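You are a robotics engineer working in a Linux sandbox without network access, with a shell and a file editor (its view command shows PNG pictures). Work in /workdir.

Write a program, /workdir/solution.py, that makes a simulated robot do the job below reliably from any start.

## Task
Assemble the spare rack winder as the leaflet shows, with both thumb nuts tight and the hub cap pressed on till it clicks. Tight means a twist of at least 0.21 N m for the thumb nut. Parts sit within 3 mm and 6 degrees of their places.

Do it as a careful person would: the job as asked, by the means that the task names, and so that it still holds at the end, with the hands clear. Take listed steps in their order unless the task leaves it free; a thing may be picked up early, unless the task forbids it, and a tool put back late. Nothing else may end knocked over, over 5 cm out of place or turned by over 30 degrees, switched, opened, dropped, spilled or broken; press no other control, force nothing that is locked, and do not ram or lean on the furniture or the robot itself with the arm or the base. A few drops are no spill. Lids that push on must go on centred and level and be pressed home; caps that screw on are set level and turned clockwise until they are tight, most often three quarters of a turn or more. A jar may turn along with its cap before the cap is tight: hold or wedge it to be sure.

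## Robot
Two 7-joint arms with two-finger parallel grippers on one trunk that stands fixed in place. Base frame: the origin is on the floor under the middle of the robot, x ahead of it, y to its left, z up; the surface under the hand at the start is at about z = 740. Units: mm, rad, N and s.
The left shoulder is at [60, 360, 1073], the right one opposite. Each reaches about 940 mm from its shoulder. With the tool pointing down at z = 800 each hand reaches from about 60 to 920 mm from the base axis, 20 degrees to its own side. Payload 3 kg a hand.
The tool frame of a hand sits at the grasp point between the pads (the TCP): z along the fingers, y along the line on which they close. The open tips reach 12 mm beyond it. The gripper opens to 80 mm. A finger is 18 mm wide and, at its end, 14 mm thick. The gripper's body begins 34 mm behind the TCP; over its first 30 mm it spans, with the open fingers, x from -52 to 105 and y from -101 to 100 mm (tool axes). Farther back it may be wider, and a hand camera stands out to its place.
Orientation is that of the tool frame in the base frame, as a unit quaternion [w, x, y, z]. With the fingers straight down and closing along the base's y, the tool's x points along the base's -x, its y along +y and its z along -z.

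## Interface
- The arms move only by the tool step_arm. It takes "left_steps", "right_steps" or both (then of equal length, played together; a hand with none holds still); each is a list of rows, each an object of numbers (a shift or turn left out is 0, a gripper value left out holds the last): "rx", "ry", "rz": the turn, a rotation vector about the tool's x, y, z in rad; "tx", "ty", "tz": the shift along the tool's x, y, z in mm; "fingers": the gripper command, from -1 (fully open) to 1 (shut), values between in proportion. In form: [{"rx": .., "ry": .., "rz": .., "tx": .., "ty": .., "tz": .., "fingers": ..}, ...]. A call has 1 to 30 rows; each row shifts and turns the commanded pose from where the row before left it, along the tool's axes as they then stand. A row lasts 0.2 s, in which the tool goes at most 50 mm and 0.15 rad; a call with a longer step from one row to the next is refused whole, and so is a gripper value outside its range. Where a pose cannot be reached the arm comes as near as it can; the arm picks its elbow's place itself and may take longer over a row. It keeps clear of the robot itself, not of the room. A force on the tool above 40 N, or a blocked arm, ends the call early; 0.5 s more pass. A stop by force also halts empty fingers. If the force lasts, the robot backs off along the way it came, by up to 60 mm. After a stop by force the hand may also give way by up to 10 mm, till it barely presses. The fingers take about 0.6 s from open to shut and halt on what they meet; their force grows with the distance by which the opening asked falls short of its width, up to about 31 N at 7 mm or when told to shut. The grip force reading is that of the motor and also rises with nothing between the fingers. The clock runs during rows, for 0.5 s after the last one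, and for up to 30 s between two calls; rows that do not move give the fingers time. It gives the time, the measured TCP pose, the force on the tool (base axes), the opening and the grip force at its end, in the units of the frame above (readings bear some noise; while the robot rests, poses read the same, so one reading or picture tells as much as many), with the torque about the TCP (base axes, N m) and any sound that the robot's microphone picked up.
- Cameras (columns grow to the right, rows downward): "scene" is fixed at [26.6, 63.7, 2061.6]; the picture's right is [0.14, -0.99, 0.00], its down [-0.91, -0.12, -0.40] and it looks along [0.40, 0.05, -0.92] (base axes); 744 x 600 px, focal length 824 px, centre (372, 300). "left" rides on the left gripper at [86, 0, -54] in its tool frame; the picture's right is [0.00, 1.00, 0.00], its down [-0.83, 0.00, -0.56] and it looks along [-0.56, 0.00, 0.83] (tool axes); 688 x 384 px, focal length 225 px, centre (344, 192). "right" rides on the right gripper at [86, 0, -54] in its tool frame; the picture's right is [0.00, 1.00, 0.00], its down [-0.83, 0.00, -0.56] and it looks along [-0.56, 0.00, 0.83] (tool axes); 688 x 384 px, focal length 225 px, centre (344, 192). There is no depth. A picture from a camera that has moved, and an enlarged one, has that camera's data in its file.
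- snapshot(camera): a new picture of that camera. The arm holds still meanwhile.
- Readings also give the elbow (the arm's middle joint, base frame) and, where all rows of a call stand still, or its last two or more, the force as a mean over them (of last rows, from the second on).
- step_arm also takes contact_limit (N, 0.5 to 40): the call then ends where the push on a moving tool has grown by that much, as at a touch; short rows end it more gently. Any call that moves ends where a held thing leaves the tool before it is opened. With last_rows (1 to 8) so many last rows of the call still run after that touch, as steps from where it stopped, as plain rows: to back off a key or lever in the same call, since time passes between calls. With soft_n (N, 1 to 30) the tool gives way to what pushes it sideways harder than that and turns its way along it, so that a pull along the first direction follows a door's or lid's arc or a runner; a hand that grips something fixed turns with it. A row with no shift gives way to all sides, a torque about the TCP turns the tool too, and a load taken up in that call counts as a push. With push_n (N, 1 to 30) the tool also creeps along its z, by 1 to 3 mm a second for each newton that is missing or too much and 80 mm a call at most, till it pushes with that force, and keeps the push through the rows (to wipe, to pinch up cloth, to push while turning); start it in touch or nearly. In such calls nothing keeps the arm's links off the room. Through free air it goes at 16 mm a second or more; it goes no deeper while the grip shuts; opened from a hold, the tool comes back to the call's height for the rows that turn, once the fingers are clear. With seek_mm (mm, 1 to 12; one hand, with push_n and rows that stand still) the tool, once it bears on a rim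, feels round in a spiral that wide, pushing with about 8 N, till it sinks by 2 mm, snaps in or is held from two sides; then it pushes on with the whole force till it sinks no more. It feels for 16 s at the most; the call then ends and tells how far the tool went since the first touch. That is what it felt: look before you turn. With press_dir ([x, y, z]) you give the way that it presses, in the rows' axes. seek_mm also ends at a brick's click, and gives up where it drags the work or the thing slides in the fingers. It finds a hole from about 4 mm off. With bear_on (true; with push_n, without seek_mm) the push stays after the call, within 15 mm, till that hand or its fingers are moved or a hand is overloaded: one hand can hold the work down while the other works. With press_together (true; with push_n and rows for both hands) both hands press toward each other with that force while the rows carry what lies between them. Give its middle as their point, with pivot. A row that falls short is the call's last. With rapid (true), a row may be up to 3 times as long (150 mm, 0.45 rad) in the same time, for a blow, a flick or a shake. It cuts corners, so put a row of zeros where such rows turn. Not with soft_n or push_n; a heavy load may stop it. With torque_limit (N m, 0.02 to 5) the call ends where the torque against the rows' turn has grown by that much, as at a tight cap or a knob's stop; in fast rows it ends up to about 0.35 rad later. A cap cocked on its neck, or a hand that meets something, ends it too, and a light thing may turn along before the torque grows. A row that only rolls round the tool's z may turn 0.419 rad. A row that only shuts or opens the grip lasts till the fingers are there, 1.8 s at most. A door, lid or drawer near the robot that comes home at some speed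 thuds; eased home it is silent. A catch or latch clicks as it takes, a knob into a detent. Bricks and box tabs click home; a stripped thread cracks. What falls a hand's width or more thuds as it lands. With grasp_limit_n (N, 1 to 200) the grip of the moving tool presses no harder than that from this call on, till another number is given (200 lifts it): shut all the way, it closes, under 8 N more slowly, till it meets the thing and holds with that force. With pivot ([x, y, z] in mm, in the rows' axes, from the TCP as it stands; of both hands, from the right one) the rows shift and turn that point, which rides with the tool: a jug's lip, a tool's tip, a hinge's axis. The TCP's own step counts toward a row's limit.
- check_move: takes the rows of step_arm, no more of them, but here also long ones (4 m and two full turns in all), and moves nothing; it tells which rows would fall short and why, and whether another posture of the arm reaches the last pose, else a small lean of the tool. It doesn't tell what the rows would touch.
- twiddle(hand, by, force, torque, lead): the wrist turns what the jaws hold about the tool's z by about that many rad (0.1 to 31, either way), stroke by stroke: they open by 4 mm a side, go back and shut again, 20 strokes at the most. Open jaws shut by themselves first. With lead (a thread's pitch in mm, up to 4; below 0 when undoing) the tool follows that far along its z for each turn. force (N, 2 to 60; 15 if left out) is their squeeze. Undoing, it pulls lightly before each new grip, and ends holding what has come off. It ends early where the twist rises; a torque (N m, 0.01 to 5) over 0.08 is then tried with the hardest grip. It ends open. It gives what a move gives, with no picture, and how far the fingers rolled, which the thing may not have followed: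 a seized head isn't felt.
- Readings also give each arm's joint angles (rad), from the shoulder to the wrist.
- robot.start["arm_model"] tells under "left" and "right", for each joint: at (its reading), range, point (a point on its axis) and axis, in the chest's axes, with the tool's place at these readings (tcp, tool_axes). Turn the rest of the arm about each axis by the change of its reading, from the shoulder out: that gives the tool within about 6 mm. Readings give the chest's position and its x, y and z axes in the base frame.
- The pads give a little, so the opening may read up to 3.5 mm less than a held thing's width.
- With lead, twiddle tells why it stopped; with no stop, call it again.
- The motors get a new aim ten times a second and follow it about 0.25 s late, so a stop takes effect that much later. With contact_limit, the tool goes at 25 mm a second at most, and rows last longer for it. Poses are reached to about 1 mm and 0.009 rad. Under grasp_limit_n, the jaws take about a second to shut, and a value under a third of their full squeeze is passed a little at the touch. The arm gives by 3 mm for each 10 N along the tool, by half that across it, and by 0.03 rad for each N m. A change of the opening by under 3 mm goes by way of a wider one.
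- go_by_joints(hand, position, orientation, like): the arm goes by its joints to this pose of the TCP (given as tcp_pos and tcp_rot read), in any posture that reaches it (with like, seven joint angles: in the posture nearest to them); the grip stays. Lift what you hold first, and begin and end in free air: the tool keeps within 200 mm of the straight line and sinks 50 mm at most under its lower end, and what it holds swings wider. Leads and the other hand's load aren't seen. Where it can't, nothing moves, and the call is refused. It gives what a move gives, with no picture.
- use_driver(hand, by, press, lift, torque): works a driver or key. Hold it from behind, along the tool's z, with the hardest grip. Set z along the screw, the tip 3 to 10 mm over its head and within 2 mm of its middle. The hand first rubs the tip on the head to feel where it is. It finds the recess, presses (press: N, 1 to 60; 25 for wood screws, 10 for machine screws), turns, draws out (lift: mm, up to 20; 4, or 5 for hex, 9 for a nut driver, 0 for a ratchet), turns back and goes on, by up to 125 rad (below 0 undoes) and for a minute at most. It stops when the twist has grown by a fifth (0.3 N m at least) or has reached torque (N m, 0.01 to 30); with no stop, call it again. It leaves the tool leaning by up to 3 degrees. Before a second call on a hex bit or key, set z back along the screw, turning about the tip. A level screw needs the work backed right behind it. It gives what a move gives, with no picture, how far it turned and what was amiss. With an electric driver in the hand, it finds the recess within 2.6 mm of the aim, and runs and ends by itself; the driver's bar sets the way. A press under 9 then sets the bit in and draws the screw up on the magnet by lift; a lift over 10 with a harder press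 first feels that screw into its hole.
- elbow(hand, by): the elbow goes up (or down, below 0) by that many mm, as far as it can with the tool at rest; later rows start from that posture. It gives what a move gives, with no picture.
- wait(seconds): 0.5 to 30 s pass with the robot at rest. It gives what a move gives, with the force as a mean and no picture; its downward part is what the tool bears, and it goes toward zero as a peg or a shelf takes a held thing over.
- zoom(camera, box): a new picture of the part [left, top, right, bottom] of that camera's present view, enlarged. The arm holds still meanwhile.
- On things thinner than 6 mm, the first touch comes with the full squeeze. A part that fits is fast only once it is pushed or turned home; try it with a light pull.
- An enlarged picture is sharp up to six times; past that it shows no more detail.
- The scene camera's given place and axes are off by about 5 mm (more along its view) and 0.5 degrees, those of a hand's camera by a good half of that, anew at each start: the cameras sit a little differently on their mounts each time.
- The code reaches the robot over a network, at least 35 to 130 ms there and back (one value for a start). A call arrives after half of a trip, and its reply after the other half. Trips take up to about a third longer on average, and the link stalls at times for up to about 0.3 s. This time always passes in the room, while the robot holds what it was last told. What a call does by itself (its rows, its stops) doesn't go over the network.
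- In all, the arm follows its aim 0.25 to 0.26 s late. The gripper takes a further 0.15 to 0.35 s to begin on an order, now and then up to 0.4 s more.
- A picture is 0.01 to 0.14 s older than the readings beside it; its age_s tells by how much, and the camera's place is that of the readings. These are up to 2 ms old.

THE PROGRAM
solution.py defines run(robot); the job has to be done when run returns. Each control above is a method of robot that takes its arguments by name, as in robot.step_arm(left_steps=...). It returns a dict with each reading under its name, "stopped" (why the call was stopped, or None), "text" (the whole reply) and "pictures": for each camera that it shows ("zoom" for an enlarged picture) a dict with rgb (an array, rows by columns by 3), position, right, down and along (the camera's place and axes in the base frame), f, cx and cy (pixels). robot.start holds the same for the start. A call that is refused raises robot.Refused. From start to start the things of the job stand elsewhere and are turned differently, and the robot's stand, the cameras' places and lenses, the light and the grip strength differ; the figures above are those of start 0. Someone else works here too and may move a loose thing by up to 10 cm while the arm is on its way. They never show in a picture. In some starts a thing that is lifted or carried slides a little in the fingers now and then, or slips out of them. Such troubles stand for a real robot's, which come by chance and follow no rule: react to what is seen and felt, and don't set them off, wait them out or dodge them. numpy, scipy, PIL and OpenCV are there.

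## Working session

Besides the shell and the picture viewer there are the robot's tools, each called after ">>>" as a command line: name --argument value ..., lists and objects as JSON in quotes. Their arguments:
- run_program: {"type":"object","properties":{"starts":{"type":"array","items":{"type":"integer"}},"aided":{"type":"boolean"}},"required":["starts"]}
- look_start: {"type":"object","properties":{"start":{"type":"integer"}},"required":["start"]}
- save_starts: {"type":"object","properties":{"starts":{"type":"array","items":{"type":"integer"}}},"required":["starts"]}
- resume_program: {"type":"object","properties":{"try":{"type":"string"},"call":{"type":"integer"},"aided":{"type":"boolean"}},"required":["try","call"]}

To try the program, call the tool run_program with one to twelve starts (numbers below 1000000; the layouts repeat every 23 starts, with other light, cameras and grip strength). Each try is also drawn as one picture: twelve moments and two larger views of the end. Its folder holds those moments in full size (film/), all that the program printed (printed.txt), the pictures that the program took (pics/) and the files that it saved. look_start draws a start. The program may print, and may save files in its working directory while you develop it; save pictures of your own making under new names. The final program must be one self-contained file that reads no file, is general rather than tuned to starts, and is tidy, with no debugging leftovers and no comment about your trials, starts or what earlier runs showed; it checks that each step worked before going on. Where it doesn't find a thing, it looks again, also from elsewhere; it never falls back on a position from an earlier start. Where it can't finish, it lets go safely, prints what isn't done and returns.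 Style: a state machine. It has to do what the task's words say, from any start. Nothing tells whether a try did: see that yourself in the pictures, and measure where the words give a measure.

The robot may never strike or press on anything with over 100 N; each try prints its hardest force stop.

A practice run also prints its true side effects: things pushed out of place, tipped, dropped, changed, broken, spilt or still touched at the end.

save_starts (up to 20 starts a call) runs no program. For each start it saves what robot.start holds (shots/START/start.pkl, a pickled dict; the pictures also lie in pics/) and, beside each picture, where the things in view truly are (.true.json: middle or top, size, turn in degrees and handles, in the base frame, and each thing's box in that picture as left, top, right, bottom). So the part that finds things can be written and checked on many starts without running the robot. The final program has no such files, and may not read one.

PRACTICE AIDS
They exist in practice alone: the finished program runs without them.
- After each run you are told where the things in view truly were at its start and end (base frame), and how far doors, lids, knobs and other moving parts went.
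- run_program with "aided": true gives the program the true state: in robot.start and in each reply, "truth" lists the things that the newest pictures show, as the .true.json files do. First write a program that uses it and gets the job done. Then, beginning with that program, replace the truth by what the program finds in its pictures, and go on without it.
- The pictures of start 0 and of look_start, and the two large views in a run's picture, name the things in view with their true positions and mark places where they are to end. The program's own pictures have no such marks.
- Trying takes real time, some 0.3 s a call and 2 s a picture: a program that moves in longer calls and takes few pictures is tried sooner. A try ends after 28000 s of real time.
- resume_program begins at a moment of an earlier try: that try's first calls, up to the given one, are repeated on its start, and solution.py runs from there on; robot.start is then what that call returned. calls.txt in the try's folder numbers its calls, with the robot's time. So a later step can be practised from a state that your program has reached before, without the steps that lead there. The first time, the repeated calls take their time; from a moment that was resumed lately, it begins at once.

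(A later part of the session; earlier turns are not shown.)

```bash
cd /workdir && cat src/g_arm.py src/i_pose.py
```

```text
# --------------------------------------------------------------------------
# The arms
# --------------------------------------------------------------------------

class Trouble(Exception):
    """Something did not go as planned."""


class Stuck(Trouble):
    """An arm did not get where it was sent."""


class Link:
    """The robot, with its latest readings."""

    def __init__(self, robot):
        self.robot, self.now = robot, robot.start

    def call(self, control, **arguments):
        try:
            reply = getattr(self.robot, control)(**arguments)
        except self.robot.Refused as refusal:
            raise Trouble(f"{control} was refused: {refusal}") from refusal
        if "left_tcp_pos" in reply:
            self.now = reply
        return reply


PAUSE = {"tx": 0.0}
FULLY_OPEN = 80.0


def fingers_row(opening):
    return {"fingers": float(np.clip(1 - 2 * opening / FULLY_OPEN, -1, 1))}


def rows_through(poses, stride, sweep=0.14):
    """Rows of at most stride (mm) and sweep (rad) through the poses; a repeated pose makes a pause."""
    rows = []
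    for here, there in zip(poses, poses[1:]):
        way, spin = (there - here)[:3, 3], to_rotvec(inverse(here) @ there)
        count = int(np.ceil(max(1, np.linalg.norm(way) / stride, np.linalg.norm(spin) / sweep)))
        for k in range(count):
            step = way @ here[:3, :3] @ from_rotvec(spin * k / count)
            rows.append(dict(zip(("tx", "ty", "tz", "rx", "ry", "rz"), (np.r_[step, spin] / count).tolist())))
    return rows


def dot(a, b):
    return (a * b).sum(-1)


def tilt_of(axes):
    return np.degrees(np.arccos(np.clip(axes[..., 2], -1, 1)))


class Arm:
    """One arm and its camera. `load` has the points of what it carries, in the tool frame."""

    def __init__(self, link, name):
        self.link, self.name = link, name
        self.side = 1 if name == "left" else -1
        self.shoulder = np.array([60.0, 360 * self.side, 1073])
        self.rest = hand_down((380, 520 * self.side, 1020))
        self.posture = self.read("joint angles").tolist()
        self.camera = Camera(link, name, self.tool)
        self.load = np.zeros((0, 3))

    def read(self, reading):
        return np.array(self.link.now[f"{self.name}_{reading}"], float)

    @property
    def tool(self):
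        return pose(self.read("tcp_pos"), Rotation.from_quat(np.roll(self.read("tcp_rot"), -1)).as_matrix())

    @property
    def opening(self):
        return float(self.read("opening"))

    # Reach, for any array of tool poses

    def wrist_offset(self, tools):
        """The point on the tool's axis beside the wrist, and the direction from there to the wrist."""
        z = tools[..., :3, 2]
        root = tools[..., :3, 3] - 215 * z
        back = unit((self.shoulder - root) * (1, 1, 0))
        return root, back - (z - EZ) * (dot(z, back) / (1 - z[..., 2] + 1e-9))[..., None]

    def wrist(self, tools):
        root, back = self.wrist_offset(tools)
        return root + 88 * back

    def stretch(self, tools):
        return np.linalg.norm(self.wrist(tools) - self.shoulder, axis=-1)

    def twist(self, tools):
        """About how far the last joint is from the middle of its range."""
        back = self.wrist_offset(tools)[1]
        return wrap(np.degrees(np.arctan2(dot(back, tools[..., :3, 1]), dot(back, tools[..., :3, 0]))) + 45 * self.side)

    def strain(self, tools):
        """A cost for awkward poses, infinite for those out of reach."""
        stretch, twist, tilt = self.stretch(tools), np.abs(self.twist(tools)), tilt_of(-tools[..., :3, 2])
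        cost = 0.4 * np.maximum(np.abs(stretch - 510) - 160, 0) + 0.25 * np.maximum(twist - 100, 0) + 0.15 * tilt
        return np.where((stretch > 708) | (stretch < 220) | (twist > 150) | (tilt > 65), np.inf, cost)

    def can_follow(self, poses):
        """Asks the robot whether it can go through the poses from where it is."""
        keep = np.unique(np.linspace(0, len(poses) - 1, 30).round().astype(int))
        rows = rows_through([self.tool] + [poses[k] for k in keep], np.inf, np.inf)
        try:
            return "every row is in reach" in self.link.call("check_move", **{f"{self.name}_steps": rows})
        except Trouble:
            return False

    # Paths

    def blend(self, start, goal, stride, sweep):
        """Poses on a straight line between two poses that keep the last joint within its range."""
        twists = self.twist(np.array([start, goal]))
        spin = np.abs(twists[1] - twists[0]) + 2 * angle_between(start[:3, 2], goal[:3, 2])
        count = int(max(np.linalg.norm((goal - start)[:3, 3]) / stride, np.radians(spin) / sweep)) + 2
        poses = []
        for between, twist in zip(np.linspace(start, goal, count), np.linspace(*twists, count)):
            tilted = pose(between[:3, 3]) @ swing(-EZ, unit(between[:3, 2])) @ hand_down((0, 0, 0))
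            poses.append(tilted @ turn(EZ, self.twist(tilted) - twist))
        return np.array(poses)

    def outline(self, *openings):
        return np.vstack([self.load] + [finger_points(opening) for opening in openings])

    def above(self, tool, chart, opening, least=0.0):
        """The pose straight over a tool pose from which the hand and its load may travel."""
        return raised(tool, max(least, chart.lift(self, tool, self.outline(opening), WIDE)))

    def route(self, start, goal, chart, opening):
        """The poses of a level way high over everything between two poses."""
        points = self.outline(self.opening, (self.opening + opening) / 2, opening)
        fine = self.blend(start, goal, 20, 0.1)
        low = TABLE + 70 - carried(fine, points)[..., 2].min(-1)
        cruise = (fine[:, 2, 3] + np.maximum(chart.lift(self, fine, points, WIDE), low)).max()
        poses = self.blend(start, goal, 40, 0.125)
        poses[:, 2, 3] = np.linspace(max(start[2, 3], cruise), max(goal[2, 3], cruise), len(poses))
        return list(poses)

    # Motion

    def play(self, rows, **options):
        """Runs rows and tells whether a limit among the options ended them early."""
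        for first in range(0, len(rows), 30):
            reply = self.link.call("step_arm", **{f"{self.name}_steps": rows[first:first + 30]}, **options)
            if reply["stopped"]:
                if not options:
                    raise Trouble(f"the {self.name} arm was stopped: {reply['stopped']}")
                return True
        return False

    def go(self, goal, stride=20, **options):
        return self.play(rows_through([self.tool, goal], stride) + [PAUSE], **options)

    def rise(self, height):
        if height > 1:
            self.go(raised(self.tool, height), stride=15)

    def lower(self, depth, limit):
        """Goes straight down, and tells whether a touch of that many newtons stopped it."""
        return depth > 0.5 and self.go(raised(self.tool, -depth), stride=5, contact_limit=limit)

    def travel(self, goal, chart, opening=None):
        """Goes up, across and down to a pose, setting the fingers on the way if an opening is given."""
        start = self.tool
        way = self.route(start, goal, chart, self.opening if opening is None else opening)
        rows = rows_through([start, way[0]], 25) + [PAUSE] if way[0][2, 3] > start[2, 3] + 1 else []
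        across = rows_through(way, 48, 0.145)
        if opening is not None:
            across[0].update(fingers_row(opening))
        down = [PAUSE] + rows_through([way[-1], goal], 25) if way[-1][2, 3] > goal[2, 3] + 1 else []
        self.play(rows + across + down + [PAUSE] * 2)
        if self.is_off(goal):
            self.go(goal)
        if self.is_off(goal):
            raise Stuck(f"the {self.name} arm fell short")

    def is_off(self, goal):
        return np.linalg.norm((goal - self.tool)[:3, 3]) > 8 or turn_between(goal, self.tool) > 4

    def settle(self, goal):
        """Closes in on a near pose. The arm answers to whole millimetres and half degrees."""
        for _ in range(4):
            tool = self.tool
            error, askew = (goal - tool)[:3, 3], turn_between(goal, tool) > 0.6
            error[np.abs(error) < (0.62, 0.62, 1.2)] = 0
            if not (askew or error.any()):
                return
            self.go(pose(tool[:3, 3] + error.round(), (goal if askew else tool)[:3, :3]))
        if self.is_off(goal):
            raise Stuck(f"the {self.name} arm fell short")

    def grip(self, opening):
        self.play([fingers_row(opening)])

    def bear_down(self, rows, **options):
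        """Runs rows while pressing lightly downward."""
        self.play([PAUSE] * 3 + rows, push_n=6, press_dir=(-EZ @ self.tool[:3, :3]).round(4).tolist(), **options)

    def seek(self):
        """Feels round for the post with the held part bearing on its tip."""
        self.bear_down([], seek_mm=4)

    def drag(self, way):
        self.bear_down([PAUSE] * 3 + rows_through([self.tool, pose(way) @ self.tool], 4))

    def park(self, chart):
        if self.is_off(self.rest):
            self.travel(self.rest, chart, FULLY_OPEN)

    def is_wound(self):
        """Whether the arm has drifted into a posture with its first joint turned far aside."""
        return abs(self.read("joint angles")[0]) > 1.8

    def unwind(self):
        """Returns by the joints to the posture that the arm began with: at rest, or with a load over the bench."""
        goal = hand_down((470, 200 * self.side, 1020)) if len(self.load) else self.rest
        self.rise(980 - self.tool[2, 3])
        quaternion = np.roll(Rotation.from_matrix(goal[:3, :3]).as_quat(), 1)
        self.link.call("go_by_joints", hand=self.name, position=goal[:3, 3].tolist(),
                       orientation=quaternion.tolist(), like=self.posture)

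    # Sight

    def bodies(self):
        return hand_parts(self.tool, self.opening)

    def snapshot(self, others=()):
        return self.camera.snapshot(self.tool, self.bodies() + list(others))

    def look(self, shape, where, margin, others=()):
        return self.camera.zoom(self.tool, shape, where, margin, self.bodies() + list(others))

    def viewpoint(self, point, radius, chart, slant, earlier=(), apart=35):
        """The best pose to see a point from, at about a slant and at an angle apart from the earlier views."""
        tools = []
        for yaw, pitch, lean in itertools.product(range(0, 360, 15), (0, -15), (15, 25, 35, 45, 52)):
            hand = hand_down((0, 0, 0), yaw, pitch)
            eye = point + 170 * (EZ - np.tan(np.radians(lean)) * turn(EZ, yaw)[:3, 0])
            tools.append(pose(eye - apply(hand, self.camera.mount[:3, 3])) @ hand)
        lift = np.maximum(chart.lift(self, np.array(tools), self.outline(FULLY_OPEN), WIDE), 0)
        tools = raised(tools, lift)
        eyes = (tools @ self.camera.mount)[:, :3, 3]
        lines = unit(eyes - point)
        cost = self.strain(tools) + 0.2 * lift + 0.5 * np.abs(tilt_of(lines) - slant)
        cost += chart.hides(point, radius, eyes) + 0.04 * np.abs(self.twist(tools) - self.twist(self.tool))
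        for view in earlier:
            cost += 2 * np.maximum(apart - np.degrees(np.arccos(np.minimum(lines @ unit(view.eye - point), 1))), 0)
        if cost.min() == np.inf:
            raise Trouble(f"the {self.name} arm finds no place to look from")
        return tools[cost.argmin()]
# --------------------------------------------------------------------------
# Following known things by sight
# --------------------------------------------------------------------------

def lying_flat(where):
    return shift(*where[:2, 3], TABLE) @ turn(EZ, heading(where[:3, 0]))


def straightened(thing, slack):
    """The thing, set exactly on end if it is seen so within some degrees."""
    axis = thing.where[:3, 2]
    end = EZ * np.sign(axis[2])
    where = about(thing.centre, swing(axis, end)) @ thing.where if angle_between(axis, end) < slack else thing.where
    return Thing(thing.kind, where, thing.likeness, examined=True)


def follow_plate(where, views, span=5):
    """The wall plate's pose, sought within a span (mm) of where it was, and how well the views agree."""
    across = np.linspace(-span, span, 2 * int(span ** 0.65) + 1)
    blur = (across[1] - across[0]) / 2
    starts = [best_shift(PLATE, where @ turn(EZ, a), views, lattice(across, across, [0]), blur)
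              for a in np.arange(-(span // 12), span // 12 + 1) * 4]
    starts = [where] + best_of(starts, 3)
    fits = [fit(PLATE, start, views, (2 * blur, 2, 2, 1.5, 1, 0.7, 0.5), FLAT) for start in starts]
    return max(((agreement(PLATE, where, views), where) for where in fits), key=by_cost)[::-1]


def is_hidden(shape, where, view):
    """Whether too few of the shape's edges can show in a view to fix its place."""
    _, _, normals, weights = trace(shape, where, view)
    return np.linalg.eigvalsh(normals.T @ (normals * weights[:, None]))[0] < 5


def follow_loose(thing, view):
    """A thing on the bench as one more view shows it."""
    freedom = FLAT[:, :2] if thing.kind.round else FLAT
    where = fit(thing.kind.plain, thing.where, [view], (3, 2.5, 2, 1.5, 1), freedom)
    likeness = judge(thing.kind, where, [view]).likeness
    if thing.kind.teeth:
        closely = sharpen(thing.kind, where, [view], freedom=FLAT)
        likeness = max(likeness, appraise(thing.kind, closely, [view]).likeness)
    return Thing(thing.kind, where, likeness)


def follow_held(kind, grasp, view):
    """The held part. It may have slid between the pads, turned about their line or rolled about its own."""
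    hold, views = grasp.hold, [view]
    guess, closing = view.tool @ grasp.held, view.tool[:3, 1]
    across = unit(np.cross(closing, apply(guess, hold.point) - view.eye))
    deeper, slides = np.cross(across, closing), np.arange(-12, 12.5, 0.75)[:, None] * across

    def own_axis(where):
        return (where @ hold.frame)[:3, 2]

    def settled(start):
        axes = np.column_stack([closing, own_axis(start), np.cross(closing, own_axis(start))])
        limits = dict(freedom=block_diag(view.tool[:3, :3], axes), pivot=apply(start, hold.point),
                      doubt=np.array([4, 0.5, 4, 0.1, 0.05, 0.015]))
        return sharpen(kind, fit(kind.plain, start, views, (2, 1.5, 1.5, 1), **limits), views, **limits)

    def merit(where):
        slid = np.linalg.norm(apply(where, hold.point) - apply(guess, hold.point))
        turned = angle_between(where[:3, 2], guess[:3, 2]) if kind.round else 2.5 * turn_between(where, guess)
        return agreement(kind.shape, where, views, 1.5) - 0.003 * slid - 0.001 * turned

    where, passes = guess, [(kind.plain, closing, 32), (kind.shape, closing, 20)]
    if kind in (K_PAWL, K_CRANK):
        passes.insert(0, (kind.plain, own_axis(guess), 88))
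    for shape, axis, most in passes:
        tries = [pose(depth * deeper) @ about(apply(where, hold.point), turn(axis, angle)) @ where
                 for depth in range(-8, 9, 4) for angle in range(-most, most + 1, 4)]
        starts = best_of([best_shift(shape, start, views, slides, 0.5) for start in tries], 6)
        where = max(map(settled, [where] + starts), key=merit)
    return appraise(kind, where, views)


def follow_mounted(step, plate, views):
    """The step's part at whatever height and spin it has on its post."""
    kind, place = step.kind, plate @ step.place
    spins = np.arange(0, 360, 5) if kind in (K_PAWL, K_CRANK) else [0]
    rises = np.arange(0, step.gates[0] - step.seat, 1.0)[:, None] * EZ
    starts = [best_shift(kind.plain, place @ turn(EZ, a), views, rises, 1.5 if len(spins) > 1 else 0.7) for a in spins]
    starts = [place] + best_of(starts, 3)
    limits = dict(doubt=np.array([0.05, 0.05, 5, 0.002, 0.002, 0.2]))
    fits = [sharpen(kind, fit(kind.plain, start, views, (2.5, 2, 1.5), pivot=start[:3, 3], **limits), views,
                    pivot=start[:3, 3], **limits) for start in starts]
    return likeliest(appraise(kind, raised(where, max(place[2, 3] - 1 - where[2, 3], 0)), views) for where in fits)
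```

```bash
cd /workdir && cat src/a_geom.py src/c_view.py
```

```text
"""Assembles the spare rack winder.

The hand cameras are calibrated on the wall plate and the bench is surveyed. Then a state machine (class Job)
takes the leaflet's steps in order: look closely, plan a grasp, pick, put on, and check by sight.
"""
import functools
import itertools
import re
from collections import namedtuple
from enum import Enum

import cv2
import numpy as np
from scipy import ndimage
from scipy.linalg import block_diag
from scipy.spatial import ConvexHull
from scipy.spatial.transform import Rotation

# --------------------------------------------------------------------------
# Poses (4 x 4 matrices, mm; angles in degrees unless a rotation vector)
# --------------------------------------------------------------------------

EX, EY, EZ = np.eye(3)


def unit(v):
    return v / np.maximum(np.linalg.norm(v, axis=-1, keepdims=True), 1e-9)


def pose(position=(0, 0, 0), rotation=None):
    out = np.eye(4)
    out[:3, 3] = position
    if rotation is not None:
        out[:3, :3] = rotation
    return out


def from_rotvec(v):
    return cv2.Rodrigues(np.array(v, float))[0]


def to_rotvec(rotation):
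    return Rotation.from_matrix(rotation[:3, :3]).as_rotvec()


def turn(axis, degrees):
    return pose(rotation=from_rotvec(axis * np.radians(degrees)))


def shift(x=0.0, y=0.0, z=0.0):
    return pose((x, y, z))


def inverse(p):
    return pose(-p[:3, :3].T @ p[:3, 3], p[:3, :3].T)


def apply(p, points):
    return np.asarray(points, float) @ p[:3, :3].T + p[:3, 3]


def angle_between(a, b):
    return float(np.degrees(np.arccos(np.clip(unit(a) @ unit(b), -1, 1))))


def heading(v):
    return float(np.degrees(np.arctan2(v[1], v[0])))


def wrap(degrees, period=360.0):
    return (degrees + period / 2) % period - period / 2


def swing(a, b):
    """The smallest rotation that takes direction a to direction b."""
    axis = np.cross(a, b)
    if np.linalg.norm(axis) < 1e-9:
        axis = np.cross(a, EX if abs(a[0]) < 0.9 else EY)
    return turn(unit(axis), angle_between(a, b))


def about(point, rotation):
    """A rotation about a point."""
    return pose(point) @ rotation @ pose(-np.asarray(point, float))


def turn_between(a, b):
    """The angle of the rotation from one pose to another."""
    return float(np.degrees(np.arccos(np.clip(((a[:3, :3] * b[:3, :3]).sum() - 1) / 2, -1, 1))))


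def turns(axis, angles):
    return np.array([turn(axis, angle) for angle in angles])


def by_cost(option):
    return option[0]


def lattice(*axes):
    return np.array(list(itertools.product(*axes)), float)


def hand_down(position, yaw=0.0, pitch=0.0):
    """Fingers down; at yaw 0 the camera is on the robot's side; pitch raises the camera."""
    return pose(position) @ turn(EZ, yaw) @ turn(EY, 180 + pitch)


# --------------------------------------------------------------------------
# Shapes
# --------------------------------------------------------------------------

def polar(radii, degrees, centre=(0, 0)):
    a = np.radians(degrees)
    return np.stack([radii * np.cos(a), radii * np.sin(a)], 1) + centre


def circle(radius, centre=(0, 0), count=36):
    return polar(radius, np.arange(count) * 360 / count, centre)


def toothed(count, profile):
    """An outline that repeats the profile's (share of the pitch, radius) corners."""
    share, radius = np.array(profile, float).T
    return polar(np.tile(radius, count), ((np.arange(count)[:, None] + share) * 360 / count).ravel())


def oblong(x0, x1, y0, y1, radius=0.0):
    corners = [(x1 - radius, y1 - radius), (x0 + radius, y1 - radius),
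               (x0 + radius, y0 + radius), (x1 - radius, y0 + radius)]
    if not radius:
        return np.array(corners, float)
    return np.vstack([polar(radius, 90 * k + np.linspace(0, 90, 7), c) for k, c in enumerate(corners)])


def at_height(outline, z):
    return np.column_stack([outline, np.full(len(outline), float(z))])


class Solid:
    """A body lofted through (outline, height) rings; `core` is a convex outline inside it."""

    def __init__(self, *rings, core=None):
        self.rings = np.array([at_height(outline, z) for outline, z in rings])
        self.corners = self.rings.reshape(-1, 3)
        inner = self.corners if core is None else np.vstack([at_height(core, rings[k][1]) for k in (0, -1)])
        self.planes = np.unique(ConvexHull(inner).equations.round(4), axis=0)

    def edges(self):
        """Each edge as start, end and the normals of the two faces that meet in it."""
        lo, ahead = self.rings, np.roll(self.rings, -1, 1)
        sides = unit(np.cross(ahead[:-1] - lo[:-1], lo[1:] - lo[:-1]))
        lid = np.broadcast_to(EZ, sides[:1].shape)
        faces = np.concatenate([-lid, sides, lid])
        around = (lo, ahead, faces[:-1], faces[1:])
        upward = (lo[:-1], lo[1:], np.roll(sides, 1, 1), sides)
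        return [np.vstack([a.reshape(-1, 3), b.reshape(-1, 3)]) for a, b in zip(around, upward)]


def prism(outline, z0, z1, core=None):
    return Solid((outline, z0), (outline, z1), core=core)


def lathe(*profile, centre=(0, 0)):
    return Solid(*[(circle(radius, centre), z) for radius, z in profile])


def rod(radius, z0, z1, centre=(0, 0)):
    return lathe((radius, z0), (radius, z1), centre=centre)


class Shape:
    """Solids, and outlines drawn on their level faces as (outline, height, +1 on top or -1 below)."""

    def __init__(self, solids, marks=(), spacing=1.2):
        self.solids = solids
        self.corners = np.vstack([s.corners for s in solids] or [at_height(outline, z) for outline, z, _ in marks])
        self.centre = (self.corners.min(0) + self.corners.max(0)) / 2
        self.radius = np.linalg.norm(self.corners - self.centre, axis=1).max()
        edges = [s.edges() for s in solids]
        for outline, z, side in marks:
            ring = at_height(outline, z)
            normal = np.broadcast_to(side * EZ, ring.shape)
            edges.append([ring, np.roll(ring, -1, 0), normal, normal])
        start, end, n1, n2 = (np.vstack(column) for column in zip(*edges))
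        length = np.linalg.norm(end - start, axis=1)
        count = np.maximum(1, np.round(length / spacing)).astype(int)
        edge = np.repeat(np.arange(len(start)), count)
        along = np.concatenate([(np.arange(n) + 0.5) / n for n in count])
        bend = (n1 * n2).sum(1)
        points = start[edge] + along[:, None] * (end - start)[edge]
        keep = np.ones(len(points), bool)
        for s in solids:
            keep &= (points @ s.planes[:, :3].T + s.planes[:, 3]).max(1) > -0.1
        edge, self.points = edge[keep], points[keep]
        self.tangents = unit(end - start)[edge]
        self.n1, self.n2 = n1[edge], n2[edge]
        self.sharp = ((bend < 0.8) | (np.abs(n1[:, 2]) + np.abs(n2[:, 2]) == 2))[edge]
        self.weights = (length / count / spacing)[edge]
        self.sample = self.points[::len(self.points) // 150 + 1]

    def hides(self, points, eye):
        """Which of the points (own axes) lie behind this shape as seen from the eye."""
        hidden = np.zeros(len(points), bool)
        for s in self.solids:
            outside = points @ s.planes[:, :3].T + (s.planes[:, 3] + 0.15)
            rate = (eye - points) @ s.planes[:, :3].T
            t = -outside / np.where(np.abs(rate) < 1e-9, 1e-9, rate)
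            enter = np.where(rate < 0, t, 0).max(1)
            leave = np.where(rate >= 0, t, 1).min(1)
            hidden |= np.maximum(enter, 0) < leave
        return hidden

    def visible(self, eye, most=2000):
        """Indices of the edge points that show from the eye (own axes), thinned to a number."""
        sight = eye - self.points
        f1, f2 = (np.einsum("ij,ij->i", n, sight) > 0 for n in (self.n1, self.n2))
        index = np.flatnonzero((f1 != f2) | (self.sharp & f1))
        if len(index) > most:
            index = index[np.argsort(index * 0.618034 % 1)[:most]]
        return index[~self.hides(self.points[index], eye)]
# --------------------------------------------------------------------------
# Pictures and the fitting of shapes to their edges
# --------------------------------------------------------------------------

FLAT = np.eye(6)[:, [0, 1, 5]]


def sample(image, uv):
    """Interpolated values of an image at pixel coordinates of any array shape."""
    flat = (uv.reshape(-1, 2) - 0.5).astype(np.float32)
    rows = -(-len(flat) // 1024)
    grid = np.resize(flat, (rows * 1024, 2)).reshape(rows, 1024, 2)
    out = cv2.remap(image, grid, None, cv2.INTER_LINEAR, borderMode=cv2.BORDER_REPLICATE)
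    return out.reshape(rows * 1024, -1)[:len(flat)].reshape(uv.shape[:-1] + image.shape[2:])


def camera_pose(picture):
    axes = np.array([picture[k] for k in ("right", "down", "along")], float).T
    return pose(picture["position"], Rotation.from_matrix(axes).as_matrix())


# Materials by their two log colour ratios, less those of the wooden bench.
WOOD, BEIGE, GREEN, GOLD, RED, BLUE, GREY, STEEL, OTHER, DARK, UNSEEN, EDGE = range(12)
PALETTE = [(WOOD, 0, 0), (WOOD, 0, 0.06), (BEIGE, -0.115, -0.08), (GREEN, -0.46, -0.11), (GREEN, -0.36, -0.13),
           (GOLD, 0.05, 0.45), (GOLD, -0.1, 0.35), (RED, 0.5, -0.15), (BLUE, -0.55, -0.78), (GREY, -0.17, -0.22),
           (GREY, -0.2, -0.3), (STEEL, -0.27, -0.35), (OTHER, -0.48, -0.48)]


class Camera:
    """A camera: its pose in the frame that carries it, its lens, and the colour it gives the bench."""

    def __init__(self, link, name, carrier):
        picture = link.now["pictures"][name]
        self.link, self.name, self.mount = link, name, inverse(carrier) @ camera_pose(picture)
        self.f, self.middle = picture["f"], np.array([picture["cx"], picture["cy"]], float)
        self.wood, self.calibrated = None, False

    def snapshot(self, carrier, blockers):
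        return View(self.link.call("snapshot", camera=self.name)["pictures"][self.name], self, carrier, blockers)

    def zoom(self, carrier, shape, where, margin, bodies=()):
        """An enlarged view of a shape with a margin (mm) round it, among bodies that may hide it."""
        eye, points = carrier @ self.mount, apply(where, shape.sample)
        local = apply(inverse(eye), (points[:, None] + margin * np.vstack([np.eye(3), -np.eye(3)])).reshape(-1, 3))
        uv = self.middle + self.f * local[:, :2] / np.maximum(local[:, 2:], 20)
        low = np.clip(uv.min(0), 0, 2 * self.middle - 30)
        high = np.clip(uv.max(0), low + 30, 2 * self.middle)
        reply = self.link.call("zoom", camera=self.name, box=np.r_[low, high].astype(int).tolist())
        blockers = [(body, at) for body, at in bodies if body in (FINGER, PALM)
                    or body.hides(apply(inverse(at), points), apply(inverse(at), eye[:3, 3])).any()]
        return View(reply["pictures"]["zoom"], self, carrier, blockers)

    def learn_wood(self, views):
        """Takes the commonest colour on the near half of the bench for that of its wood."""
        near = lattice(range(380, 580, 8), range(-450, 551, 8), [TABLE])
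        self.wood = np.median(np.vstack([sample(view.colours(1.2), view.project(near))[view.shows(near)]
                                         for view in views]), 0)
        pixels = np.vstack([view.colours(1.2)[::4, ::4].reshape(-1, 3) for view in views])
        for _ in range(2):
            alike = pixels[np.abs(pixels - self.wood)[:, 1:].max(1) < 0.08]
            self.wood = np.median(alike, 0)
        self.wood = np.median(alike[alike[:, 0] > self.wood[0]], 0)


class View:
    """One picture. `blockers` are (shape, pose) pairs that may hide what is looked for."""

    def __init__(self, picture, camera, tool, blockers=()):
        self.rgb, self.camera, self.tool = np.asarray(picture["rgb"]), camera, tool
        self.f, self.middle = picture["f"], np.array([picture["cx"], picture["cy"]], float)
        self.size = np.array(self.rgb.shape[1::-1])
        self.blockers, self.cache = list(blockers), {}

    @property
    def pose(self):
        return self.tool @ self.camera.mount

    @property
    def eye(self):
        return self.pose[:3, 3]

    def project(self, points):
        local = apply(inverse(self.pose), points)
        return self.middle + self.f * local[..., :2] / np.maximum(local[..., 2:], 1e-3)

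    def scale(self, point):
        """Pixels to the millimetre at a point."""
        return self.f / max(apply(inverse(self.pose), point)[2], 1.0)

    def shows(self, points, margin=2):
        uv = self.project(points)
        seen = ((uv > margin) & (uv < self.size - margin)).all(-1) & (np.linalg.norm(points - self.eye, axis=-1) > 40)
        for shape, where in self.blockers:
            back = inverse(where)
            seen[seen] = ~shape.hides(apply(back, points[seen]), apply(back, self.eye))
        return seen

    def colours(self, blur=0.7):
        """Log brightness and two log colour ratios, which shadows leave nearly alone."""
        key = ("colours", blur)
        if key not in self.cache:
            r, g, b = cv2.split(np.log(cv2.GaussianBlur(self.rgb.astype(np.float32), (0, 0), blur) + 10))
            self.cache[key] = cv2.merge([(r + g + b) / 3, r - g, g - b])
        return self.cache[key]

    def silhouette(self, things):
        """A mask of the pixels that the (shape, pose) pairs cover."""
        mask = np.zeros(self.rgb.shape[:2], np.uint8)
        for shape, where in things:
            for solid in shape.solids:
                uv = np.clip(self.project(apply(where, solid.corners)), -8000, 8000) - 0.5
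                cv2.fillConvexPoly(mask, cv2.convexHull(np.int32(uv * 4)), 1, shift=2)
        return mask

    def materials(self):
        """The material at each pixel."""
        if "materials" not in self.cache:
            light, a, b = cv2.split(self.colours(1.2) - self.camera.wood)
            nearest = np.argmin([2 * (a - pa) ** 2 + (b - pb) ** 2 for _, pa, pb in PALETTE], 0)
            label = np.uint8([entry[0] for entry in PALETTE])[nearest]
            label[np.isin(label, (GREY, STEEL)) & (light < -0.75) | (label <= BEIGE) & (light < -1.1)] = DARK
            label[cv2.dilate(self.silhouette(self.blockers), np.ones((9, 9))) > 0] = UNSEEN
            self.cache["materials"] = label
        return self.cache["materials"]

    def grain(self, blur):
        """The local edge direction as (cos, sin) of its doubled angle, short where edges are faint."""
        key = ("grain", blur)
        if key not in self.cache:
            image = self.colours(0.7 if blur < 2 else 1.2) * np.float32([1, 2, 2])
            gx, gy = (cv2.Sobel(image, cv2.CV_32F, *d, scale=1 / 8) for d in ((1, 0), (0, 1)))
            xx, xy, yy = ((a * b).sum(2) for a, b in ((gx, gx), (gx, gy), (gy, gy)))
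            level = xx + yy + 4 * np.median(xx + yy) + 2e-4
            field = cv2.merge([(xx - yy) / level, 2 * xy / level]).astype(np.float32)
            self.cache[key] = cv2.GaussianBlur(field, (0, 0), blur)
        return self.cache[key]


def trace(shape, where, view, most=600):
    """The shape's visible edge points in a view: places, pixels, unit normals and weights."""
    index = shape.visible(apply(inverse(where), view.eye), most)
    points = apply(where, shape.points[index])
    seen = view.shows(points)
    index, points = index[seen], points[seen]
    uv = view.project(points)
    step = view.project(points + 0.1 * shape.tangents[index] @ where[:3, :3].T) - uv
    length = np.linalg.norm(step, axis=1) / (0.1 * view.scale(apply(where, shape.centre)))
    return points, uv, unit(step[:, ::-1] * (1, -1)), shape.weights[index] * np.minimum(length, 1)


def find_edges(view, uv, normals, reach):
    """For each pixel, how far along its normal the likeliest edge lies, and how clear it is (0..1)."""
    stride = max(0.7, reach / 10)
    offsets = np.arange(-int(reach / stride) - 2, int(reach / stride) + 3) * stride
    image = view.colours(0.7 if stride < 1.2 else 1.2)
    line = uv[:, None] + offsets[:, None] * normals[:, None]
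    side = 1.5 * normals[:, None, ::-1] * (1, -1)
    profile = sum(sample(image, line + k * side) for k in (-1, 0, 1)) * (np.float32([1, 2, 2]) / 3)
    slope = np.linalg.norm(profile[:, 2:] - profile[:, :-2], axis=2)
    left, mid, right = slope[:, :-2], slope[:, 1:-1], slope[:, 2:]
    clear = mid / (mid + 0.12)
    merit = np.where((mid >= left) & (mid >= right), clear, 0) * np.exp(-(offsets[2:-2] / reach) ** 2)
    pick = np.arange(len(uv)), merit.argmax(1)
    fine = 0.5 * (right[pick] - left[pick]) / np.maximum(2 * mid[pick] - left[pick] - right[pick], 1e-6)
    return offsets[2:-2][pick[1]] + stride * np.clip(fine, -1, 1), np.where(merit[pick] > 0, clear[pick], 0)


def edge_equations(shape, where, view, reach):
    """Linear equations (mm) for the edges' misfit: points, their push directions, misfits, weights."""
    points, uv, normals, weights = trace(shape, where, view)
    if len(points) < 5:
        return np.zeros((0, 3)), np.zeros((0, 3)), np.zeros(0), np.zeros(0)
    scale = view.scale(apply(where, shape.centre))
    window = max(reach * scale, 2.0)
    offset, clear = find_edges(view, uv, normals, window)
    local = apply(inverse(view.pose), points)
    push = np.column_stack([normals, -(normals * local[:, :2]).sum(1) / local[:, 2]]) @ view.pose[:3, :3].T
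    size = np.linalg.norm(push, axis=1)
    weights = weights * clear ** 2 / (1 + (offset / (0.35 * window)) ** 2)
    return points, push / size[:, None], offset * local[:, 2] / view.f / size, weights


def moved(where, step, pivot):
    """The pose after a small step (shift, rotation vector) about a pivot."""
    return pose(step[:3]) @ about(pivot, pose(rotation=from_rotvec(step[3:]))) @ where


def fit(shape, where, views, reaches, freedom=np.eye(6), doubt=np.inf, pivot=None):
    """Draws a pose onto the edges in the views, looking as far as each of the reaches (mm) in turn.

    The columns of `freedom` are the steps allowed; `doubt` is how far the given pose may be off along each.
    """
    own_pivot = shape.centre if pivot is None else apply(inverse(where), pivot)
    damping = freedom.T @ np.diag([0.3] * 3 + [0.3 * shape.radius ** 2] * 3) @ freedom
    gone = np.zeros(freedom.shape[1])
    spring = (0.6 / (gone + doubt)) ** 2
    for reach in reaches:
        pivot = apply(where, own_pivot)
        points, push, misfit, weights = (np.concatenate(column) for column in zip(
            *[edge_equations(shape, where, view, reach) for view in views]))
        rows = np.hstack([push, np.cross(points - pivot, push)]) @ freedom
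        normal = rows.T @ (rows * weights[:, None]) + damping + np.diag(spring)
        step = np.linalg.solve(normal, rows.T @ (weights * misfit) - spring * gone)
        where, gone = moved(where, freedom @ step, pivot), gone + step
    return where


def calibrate(shape, where, views, reaches):
    """Fits the cameras' mounts together with the pose of a shape that lies flat on the bench."""
    cameras = list(dict.fromkeys(view.camera for view in views))
    for reach in reaches:
        size = 3 + 6 * len(cameras)
        normal, right = np.eye(size) * 0.3, np.zeros(size)
        for view in views:
            points, push, misfit, weights = edge_equations(shape, where, view, reach)
            rows, at, axes = np.zeros((len(points), size)), 3 + 6 * cameras.index(view.camera), view.pose[:3, :3]
            rows[:, :3] = np.hstack([push, np.cross(points - where[:3, 3], push) / 50]) @ FLAT
            rows[:, at:at + 6] = -np.hstack([push @ axes, np.cross(points - view.eye, push) @ axes / 400])
            normal += rows.T @ (rows * weights[:, None])
            right += rows.T @ (weights * misfit)
        step = np.linalg.solve(normal, right)
        where = moved(where, FLAT @ (step[:3] / (1, 1, 50)), where[:3, 3])
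        for camera, change in zip(cameras, step[3:].reshape(-1, 6)):
            camera.mount = camera.mount @ pose(change[:3], from_rotvec(change[3:] / 400))
    return where


def doubled(normals):
    x, y = normals.T
    return np.column_stack([x * x - y * y, 2 * x * y])


def agreement(shape, where, views, blur=0.8):
    """How well the shape's edges lie on edges of the same direction: about 0 by chance, 1 at best."""
    total = weight = 0.0
    for view in views:
        _, uv, normals, weights = trace(shape, where, view)
        if len(uv):
            total += weights @ (sample(view.grain(blur), uv) * doubled(normals)).sum(1)
            weight += weights.sum()
    return total / (weight + 5)


def best_of(scored, count):
    """The poses with the highest scores among (score, pose) pairs."""
    return [where for _, where in sorted(scored, key=lambda entry: -entry[0])[:count]]


def best_shift(shape, where, views, shifts, blur):
    """The best agreement over some shifts of the pose, and that pose; blur is in mm."""
    centre = apply(where, shape.centre)
    total, weight = np.zeros(len(shifts)), 2.0
    for view in views:
        _, uv, normals, weights = trace(shape, where, view, 110)
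        if len(uv):
            offsets = view.project(centre + shifts) - view.project(centre)
            grain = view.grain(2 ** round(np.log2(max(blur * view.scale(centre), 1))))
            found = sample(grain, uv + offsets[:, None]).reshape(len(shifts), -1)
            total += found @ (doubled(normals) * weights[:, None]).ravel()
            weight += weights.sum()
    return total.max() / weight, pose(shifts[total.argmax()]) @ where
```

```bash
cd /workdir && cat src/d_find.py src/e_kinds.py; python unused.py; awk 'length>120' solution.py
```

```text
# --------------------------------------------------------------------------
# Maps of the bench, made from several views
# --------------------------------------------------------------------------

CELL = 2.0
MAP_CORNER, MAP_SIZE = np.array([250.0, -700.0]), (400, 700)
BOARD_TOP = TABLE + 9


def cells(points):
    """Row and column of the map cells under the points."""
    index = ((points[..., :2] - MAP_CORNER) / CELL).astype(int)
    return np.clip(index[..., 0], 0, MAP_SIZE[0] - 1), np.clip(index[..., 1], 0, MAP_SIZE[1] - 1)


def cell_middles(rows, columns):
    return MAP_CORNER + CELL * (np.stack([rows, columns], -1) + 0.5)


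def out_of_reach():
    middles = cell_middles(*np.indices(MAP_SIZE))
    return np.hypot(middles[..., 0] - 60, np.abs(middles[..., 1]) - 360) > 915


def disc(radius):
    reach = int(radius / CELL + 0.5)
    return cv2.getStructuringElement(cv2.MORPH_ELLIPSE, (2 * reach + 1, 2 * reach + 1))


def level_to_picture(view, z):
    """The homography from map (column, row) at a height to a view's pixel indices."""
    x0, y0 = MAP_CORNER + CELL / 2
    level = np.array([[0, CELL, x0], [CELL, 0, y0], [0, 0, z], [0, 0, 1]])
    lens = np.array([[view.f, 0, view.middle[0] - 0.5], [0, view.f, view.middle[1] - 0.5], [0, 0, 1]])
    return lens @ inverse(view.pose)[:3] @ level


def on_level(view, label, z):
    """A view's labels as they fall on the map at a height."""
    return cv2.warpPerspective(label, level_to_picture(view, z), MAP_SIZE[::-1], borderValue=UNSEEN,
                               flags=cv2.INTER_NEAREST | cv2.WARP_INVERSE_MAP)


class Scan:
    """What views show of the bench. Space is free where one sees the bare bench through it."""

    def __init__(self, views):
        self.views = views
        boards = self.find_boards()
        self.floor = np.where(cv2.dilate(boards, disc(6)) > 0, BOARD_TOP, TABLE).astype(np.float32)
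        rims = cv2.morphologyEx(boards, cv2.MORPH_GRADIENT, disc(10)) > 0
        self.labels = [self.label(view, np.where(rims, EDGE, boards).astype(np.uint8)) for view in views]
        self.heights, self.bare = self.carve()
        covered = np.uint8(~self.bare)
        size = int(84 / CELL) | 1
        wide = cv2.morphologyEx(np.pad(covered, size, constant_values=1), cv2.MORPH_OPEN, np.ones((size, size)))
        wide = wide[size:-size, size:-size]
        self.furniture = (cv2.dilate(wide, disc(8)) & cv2.dilate(covered, disc(2))) > 0
        self.fringe = cv2.dilate(wide, disc(16)) > 0
        self.slices = np.array([self.slice(TABLE + z) for z in (7, 13, 19)])

    @staticmethod
    def label(view, surface):
        """The view's materials. Those of the bench count only in wide patches where the surface has them."""
        label = view.materials().copy()
        due = cv2.warpPerspective(surface, level_to_picture(view, BOARD_TOP), tuple(view.size), flags=cv2.INTER_NEAREST)
        bare = np.uint8((label <= GREEN) & ((label == due) | (due == EDGE)))
        _, patch, stats, _ = cv2.connectedComponentsWithStats(cv2.erode(bare, np.ones((5, 5))))
        wide = np.uint8((patch > 0) & (stats[patch, cv2.CC_STAT_AREA] > 500))
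        label[(label <= GREEN) & (cv2.dilate(wide, np.ones((3, 3))) == 0)] = EDGE
        return label

    def slice(self, z):
        return np.array([on_level(view, label, z) for view, label in zip(self.views, self.labels)])

    def find_boards(self):
        """A map of the bench's material: wood, or that of a parts board."""
        votes = np.array([on_level(view, view.materials(), BOARD_TOP) for view in self.views])
        boards = np.zeros(MAP_SIZE, np.uint8)
        for material in (BEIGE, GREEN):
            mask = np.uint8((votes == material).sum(0) > 0.6 * (votes != UNSEEN).sum(0))
            outlines = cv2.findContours(cv2.morphologyEx(mask, cv2.MORPH_OPEN, disc(5)),
                                        cv2.RETR_EXTERNAL, cv2.CHAIN_APPROX_SIMPLE)[0]
            outline = max(outlines, key=cv2.contourArea, default=None)
            if outline is not None and cv2.contourArea(outline) * CELL ** 2 > 120 ** 2:
                cv2.fillConvexPoly(boards, np.int32(cv2.boxPoints(cv2.minAreaRect(outline)).round()), material)
        return boards

    def carve(self):
        """The height of each cell, and whether it is bare. What is too tall to see over is taken to lean back."""
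        heights = np.full(MAP_SIZE, np.nan, np.float32)
        for z in TABLE + np.r_[4:64:6, 64:240:12]:
            labels = self.slice(z)
            free = (labels <= GREEN).any(0) & (z > self.floor)
            heights[free & np.isnan(heights)] = z
        heights[np.isnan(heights)] = z
        bare = heights < self.floor + 6
        rows = np.arange(MAP_SIZE[0])[:, None]
        front = np.maximum.accumulate(np.where(bare, rows, -1), 0)
        leaning = np.minimum(heights, TABLE + 15 + 1.5 * CELL * (rows - front))
        heights = np.where(bare | (front < 0), self.floor, np.where(heights > TABLE + 70, leaning, heights))
        return cv2.medianBlur(heights.astype(np.float32), 3), bare

    def share(self, materials):
        """Per cell, the share of the views that see one of the materials just above the bench."""
        hits = np.isin(self.slices, materials).sum(1)
        seen = (self.slices != UNSEEN).sum(1)
        return np.where(seen >= 2, hits / np.maximum(seen, 1), 0).max(0).astype(np.float32)


def footprint(shape, where, margin=0):
    mask = np.zeros(MAP_SIZE, np.uint8)
    for solid in shape.solids:
        cv2.fillConvexPoly(mask, cv2.convexHull(np.int32(np.column_stack(cells(apply(where, solid.corners))[::-1]))), 1)
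    return cv2.dilate(mask, disc(margin)) > 0
# --------------------------------------------------------------------------
# Recognition
# --------------------------------------------------------------------------

def resting(tilts, sides=(0,), step=30):
    """Rotations of a part that leans by the tilts toward some sides of its own, at all headings."""
    return [turn(EZ, yaw) @ turn(EY, tilt) @ turn(EZ, -side)
            for tilt in tilts for side in sides for yaw in np.arange(0, 360, step)]


class Kind:
    """A sort of part: its shape and colours, and groups of ways it may lie, likeliest first.

    A toothed part also has a plain shape, for pictures too coarse to show its teeth.
    It is sought within a span (mm) of where its colours show, and a likeness above `sure` ends the search.
    Stood on the bare bench, a part may stoop by some degrees toward its own x.
    """

    def __init__(self, name, shape, colours, rests=None, reversible=False, teeth=0, plain=None, span=10, stoop=0,
                 sure=0.85):
        self.name, self.shape, self.colours, self.sure = name, shape, colours, sure
        _, width, height = np.ptp(shape.corners, axis=0)
        self.round, self.long, self.reversible = rests is None, span > 20, reversible
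        self.flat = height < 0.6 * width
        self.teeth, self.plain, self.span, self.stoop = teeth, plain or shape, span, stoop
        overturned = [] if reversible else resting((120, 150)) + [turn(EY, 180)]
        self.rests = rests or [[np.eye(4)], resting((25, 55, 90)) + overturned]


METAL = (GREY, DARK)
K_PLATE = Kind("wall plate", PLATE, (STEEL, DARK), [resting([0], step=6)], span=30)
K_COVER = Kind("cover plate", COVER, METAL, [resting([0], step=6)], span=30)
K_CRANK = Kind("crank handle", CRANK, METAL, [resting([90], (90, -90), 10), resting([0, 16], step=10)],
               span=50, stoop=16, sure=0.75)
K_LARGE = Kind("large gear", LARGE_GEAR, (GOLD,), teeth=44,
               plain=Shape([rod(34.3, 0, 8), rod(12, 8, 18)], bore(4.3, 18)))
K_DRUM = Kind("wire drum", DRUM, METAL, reversible=True)
K_RATCHET = Kind("ratchet wheel", RATCHET, METAL, teeth=12,
                 plain=Shape([rod(14.7, 0, 10), rod(7.9, 10, 26)], bore(4.4, 26)))
K_SLEEVE = Kind("spacer sleeve", SLEEVE, METAL, reversible=True)
K_SMALL = Kind("small gear", SMALL_GEAR, (GOLD,), reversible=True, teeth=14,
               plain=Shape([rod(12.2, 0, 20)], bore(4.4, 20)))
K_NUT = Kind("thumb nut", NUT, (GOLD,), sure=1.1)
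K_PAWL = Kind("pawl", PAWL, (RED,),
              [resting([0], step=20), resting([90], (80, -80, 180), 20) + resting([180, 150], step=20)])
K_CAP = Kind("hub cap", CAP, (BLUE, OTHER))
SEARCH_ORDER = [K_PLATE, K_COVER, K_LARGE, K_DRUM, K_PAWL, K_CAP, K_NUT, K_SMALL, K_RATCHET, K_SLEEVE, K_CRANK]


def colour_match(kind, where, views):
    """The share of the kind's colours inside its silhouette, less that in a band round it."""
    counts = np.zeros((2, 2))
    for view in views:
        label, mask = view.materials(), view.silhouette([(kind.plain, where)])
        x, y, w, h = cv2.boundingRect(mask)
        band = int(np.clip(4 * view.scale(where[:3, 3]), 4, 24))
        crop = np.s_[max(y - band, 0):y + h + band, max(x - band, 0):x + w + band]
        label, mask = label[crop], mask[crop]
        near, far = (cv2.dilate(mask, np.ones((2 * r + 1,) * 2)) for r in (band // 3, band))
        for row, part in zip(counts, (mask > 0, far > near)):
            row += np.isin(label[part], kind.colours).sum(), (label[part] != UNSEEN).sum()
    inside, around = counts[:, 0] / (counts[:, 1] + 20)
    return inside - around


class Thing:
    """A part at a pose. Its likeness is about 0.4 by chance and above 1 for a clear sighting."""

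    def __init__(self, kind, where, likeness=0.0, examined=False):
        self.kind, self.where, self.likeness, self.examined = kind, where, likeness, examined

    @property
    def centre(self):
        return apply(self.where, self.kind.shape.centre)

    @property
    def corners(self):
        return apply(self.where, self.kind.shape.corners)

    @property
    def body(self):
        return self.kind.plain, self.where

    def matches(self, other):
        """Whether two sightings of a kind are of much the same pose."""
        turned = angle_between(self.where[:3, 2], other.where[:3, 2])
        if self.kind.reversible:
            turned = min(turned, 180 - turned)
        if not self.kind.round:
            turned = turn_between(self.where, other.where)
        return turned < 4 and np.linalg.norm(self.centre - other.centre) < 1.5

    def lies_in(self, mask):
        """Whether most of the thing's solids have their middles on a map's marked cells."""
        middles = [solid.corners.mean(0) for solid in self.kind.plain.solids]
        return mask[cells(apply(self.where, middles))].mean() > 0.5


def judge(kind, where, views):
    return Thing(kind, where, agreement(kind.plain, where, views) + 0.5 * colour_match(kind, where, views))


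def likeliest(things):
    return max(things, key=lambda thing: thing.likeness)


def search(shape, rotations, spot, views, span, count):
    """The few poses of a shape near a spot on the bench that best match the edges there."""
    step = 2.5 if span < 20 else 5
    across = np.arange(-span, span + 1, step)
    shifts = lattice(across, across, np.arange(TABLE, BOARD_TOP + 10, 1.8 * step) - spot[2])
    found = []
    for rotation in rotations:
        centre, lowest = apply(rotation, shape.centre), apply(rotation, shape.corners)[:, 2].min()
        start = shift(*(spot[:2] - centre[:2]), spot[2] - lowest) @ rotation
        found.append(best_shift(shape, start, views, shifts, 0.55 * step))
    return best_of(found, count)


def spots(kind, scan, taken):
    """Places where the kind's colours gather, densest first, and last those of anything else."""
    share = np.maximum(scan.share(kind.colours) ** 2, 0.25 * ~scan.bare) * ~taken * np.where(scan.fringe, 0.6, 1)
    size = np.ptp(kind.shape.corners, axis=0)
    blur = (0.2 * size[0] if size[0] > 150 else 0.3 * size[1]) / CELL
    density = cv2.GaussianBlur(share, (0, 0), blur)
    rows, columns = np.nonzero((density == ndimage.maximum_filter(density, int(3 * blur) | 1)) & (density > 0.15))
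    found = []
    for k in np.argsort(-density[rows, columns]):
        spot = np.append(cell_middles(rows[k], columns[k]), scan.floor[rows[k], columns[k]])
        if all(np.linalg.norm(spot - other) > 1.3 * kind.span for other in found):
            found.append(spot)
    return found[:16]


def nearest_views(views, point, count):
    seeing = [view for view in views if view.shows(point + lattice((-12, 12), (-12, 12), [10]), 6).sum() >= 3]
    return sorted(seeing, key=lambda view: np.linalg.norm(view.eye - point))[:count]


def best_fit(kind, starts, views):
    return likeliest(judge(kind, fit(kind.plain, start, views, (5, 4, 3, 2, 2, 1.5)), views) for start in starts)


def sightings(kind, rotations, scan, taken):
    """The best match of the kind at each of its spots. A long part is sought coarsely first."""
    for spot in spots(kind, scan, taken):
        views = nearest_views(scan.views, spot, 4)
        if len(views) >= 2:
            starts = search(kind.plain, rotations, spot, views[:3], kind.span, 2 if kind.round else 4)
            thing = best_fit(kind, starts, views)
            if kind.long and 0.42 < thing.likeness < kind.sure:
                spot = np.append(thing.centre[:2], spot[2])
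                thing = best_fit(kind, [thing.where] + search(kind.plain, rotations, spot, views[:3], 12.5, 4), views)
            yield thing


def recognise(wanted, scan, taken, known):
    """Finds the wanted kinds (a list with repeats) outside the taken cells, first where they were known to lie."""
    wanted, found, doubtful = list(wanted), [], []

    def consider(thing, least):
        nonlocal taken
        if thing.likeness < least:
            doubtful.append(thing)
        elif thing.kind in wanted and not thing.lies_in(taken):
            wanted.remove(thing.kind)
            found.append(thing)
            taken = taken | footprint(*thing.body, 5)

    for thing in known:
        views = nearest_views(scan.views, thing.centre - 5 * EZ, 4)
        if len(views) >= 2:
            seen = best_fit(thing.kind, [thing.where], views)
            if thing.examined and np.linalg.norm(seen.centre - thing.centre) < 3:
                consider(Thing(thing.kind, thing.where, seen.likeness, examined=True), 0.65)
            else:
                consider(seen, thing.kind.sure)
    for group in (0, 1):
        for kind in [kind for kind in SEARCH_ORDER if kind in wanted]:
            for thing in sightings(kind, kind.rests[group], scan, taken) if group < len(kind.rests) else ():
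                consider(thing, kind.sure)
                if kind not in wanted:
                    break
    for thing in sorted(doubtful, key=lambda thing: -thing.likeness):
        consider(thing, 0.6)
    return found


def sharpen(kind, where, views, **limits):
    """Fits a nearly right pose closely, with the teeth in step where there are any."""
    if kind.teeth:
        spun = [where @ turn(EZ, a) for a in np.linspace(0, 360 / kind.teeth, 8, endpoint=False)]
        if not limits:
            shifts = lattice(np.linspace(-1.5, 1.5, 5), np.linspace(-1.5, 1.5, 5), (-1.5, 0, 1.5))
            spun += best_of([best_shift(kind.shape, start, views, shifts, 0.5) for start in spun], 3)
        where = max(spun, key=lambda start: agreement(kind.shape, start, views, 2))
    return fit(kind.shape, where, views, (1.2, 1, 0.7, 0.5, 0.4), **limits)


def appraise(kind, where, views):
    """The thing with its likeness by the exact shape, for enlarged views."""
    return Thing(kind, where, agreement(kind.shape, where, views, 1.5) + 0.5 * colour_match(kind, where, views))


def evidence(kind, where, views):
    """Likeness with a bonus for a pose that accounts for more edges."""
    length = sum(trace(kind.shape, where, view)[3].sum() for view in views)
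    return appraise(kind, where, views).likeness + 0.3 * np.log(length + 1)


def refine(kind, starts, views):
    """The best close fit from the starts, tried again from round it lest it has caught on a shadow."""
    def best(poses):
        return max((sharpen(kind, where, views) for where in poses), key=lambda where: evidence(kind, where, views))

    where = best(starts)
    nudges = np.vstack([np.eye(6)[2:5], -np.eye(6)[2:5]]) * [0, 0, 3.5, 0.09, 0.09, 0]
    pivot = apply(where, kind.shape.centre)
    where = best([where] + [fit(kind.plain, moved(where, nudge, pivot), views, (2, 2, 1.5)) for nudge in nudges])
    return appraise(kind, where, views)


def swung(kind, where, views):
    """The best poses of a long part with one end left in place: the other may rest on something higher."""
    points, scored = kind.plain.sample, []
    for end in (points[points[:, 0] < points[:, 0].min() + 20], points[points[:, 0] > points[:, 0].max() - 20]):
        for axis, angle in itertools.product((EY, EZ), range(-60, 61, 5)):
            start = where @ about(end.mean(0), turn(axis, angle))
            scored.append(best_shift(kind.plain, start, views, lattice(*[(-2.5, 0, 2.5)] * 3), 1.5))
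    return [fit(kind.plain, start, views, (4, 3, 3, 2, 2, 1.2)) for start in best_of(scored, 4)]


def slid(kind, where, views):
    """The best poses of a long part moved along itself, either way round: its long edges match anywhere."""
    starts = [where @ shift(x) @ about(kind.shape.centre, turn(EZ, a)) for x in range(-60, 61, 3) for a in (0, 180)]
    scored = [best_shift(kind.shape, start, views, lattice(*[(-1.5, 0, 1.5)] * 3), 1) for start in starts]
    return [fit(kind.plain, start, views, (3, 2, 2, 1.2)) for start in best_of(scored, 4)]


# For parts whose outline is much the same either way round: the marks on one face, and the moves to the other ways.
MARKS = {K_COVER: (Shape([], ARROWS), [about(COVER.centre, turn(axis, 180)) for axis in (EX, EZ)]),
         K_CAP: (Shape([], bore(4.4, 16)[:1]), [about(6.4 * EZ, turn(EX, 180))])}


def by_its_marks(thing, views):
    """The thing with its marks on the face where they show, or else on the face that is out of sight."""
    marks, moves = MARKS[thing.kind]

    def shown(where):
        facing = [view for view in views if abs(unit(view.eye - thing.centre) @ where[:3, 2]) > 0.25]
        seeing = [view for view in facing if len(trace(marks, where, view)[0]) > 0.3 * len(marks.points)]
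        return max((agreement(marks, where, [view], 1.5) for view in seeing), default=0.35)

    return appraise(thing.kind, max([thing.where] + [thing.where @ move for move in moves], key=shown), views)


def examine(kind, guess, floor, views):
    """The likeliest pose of the kind where close views show something like the guess."""
    spot = np.append(guess.centre[:2], floor)
    starts = [guess.where] if guess.kind is kind else []
    for rotations in kind.rests:
        starts += search(kind.plain, rotations, spot, views, 7.5, 5)
        if kind.teeth or kind.long:
            starts += search(kind.shape, rotations, spot, views, 25 if kind.long else 7.5, 3)
    things = [judge(kind, fit(kind.plain, where, views, (4, 3, 3, 2, 2, 1.2)), views) for where in starts]
    unlike = []
    for thing in sorted(things, key=lambda thing: -thing.likeness):
        if not any(thing.matches(other) for other in unlike):
            unlike.append(thing)
    starts = [thing.where for thing in unlike[:8 if kind.teeth or kind.long else 5]]
    if kind is K_COVER:
        starts += slid(kind, starts[0], views)
    if kind.long and unlike[0].likeness < 0.9:
        starts += swung(kind, starts[0], views)
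    thing = refine(kind, starts, views)
    return by_its_marks(thing, views) if kind in MARKS else thing
never read: ['row']
colour_match {'row'}
offset {'plate', 'where'}
preference {'plate'}
bodies {'plate'}
```

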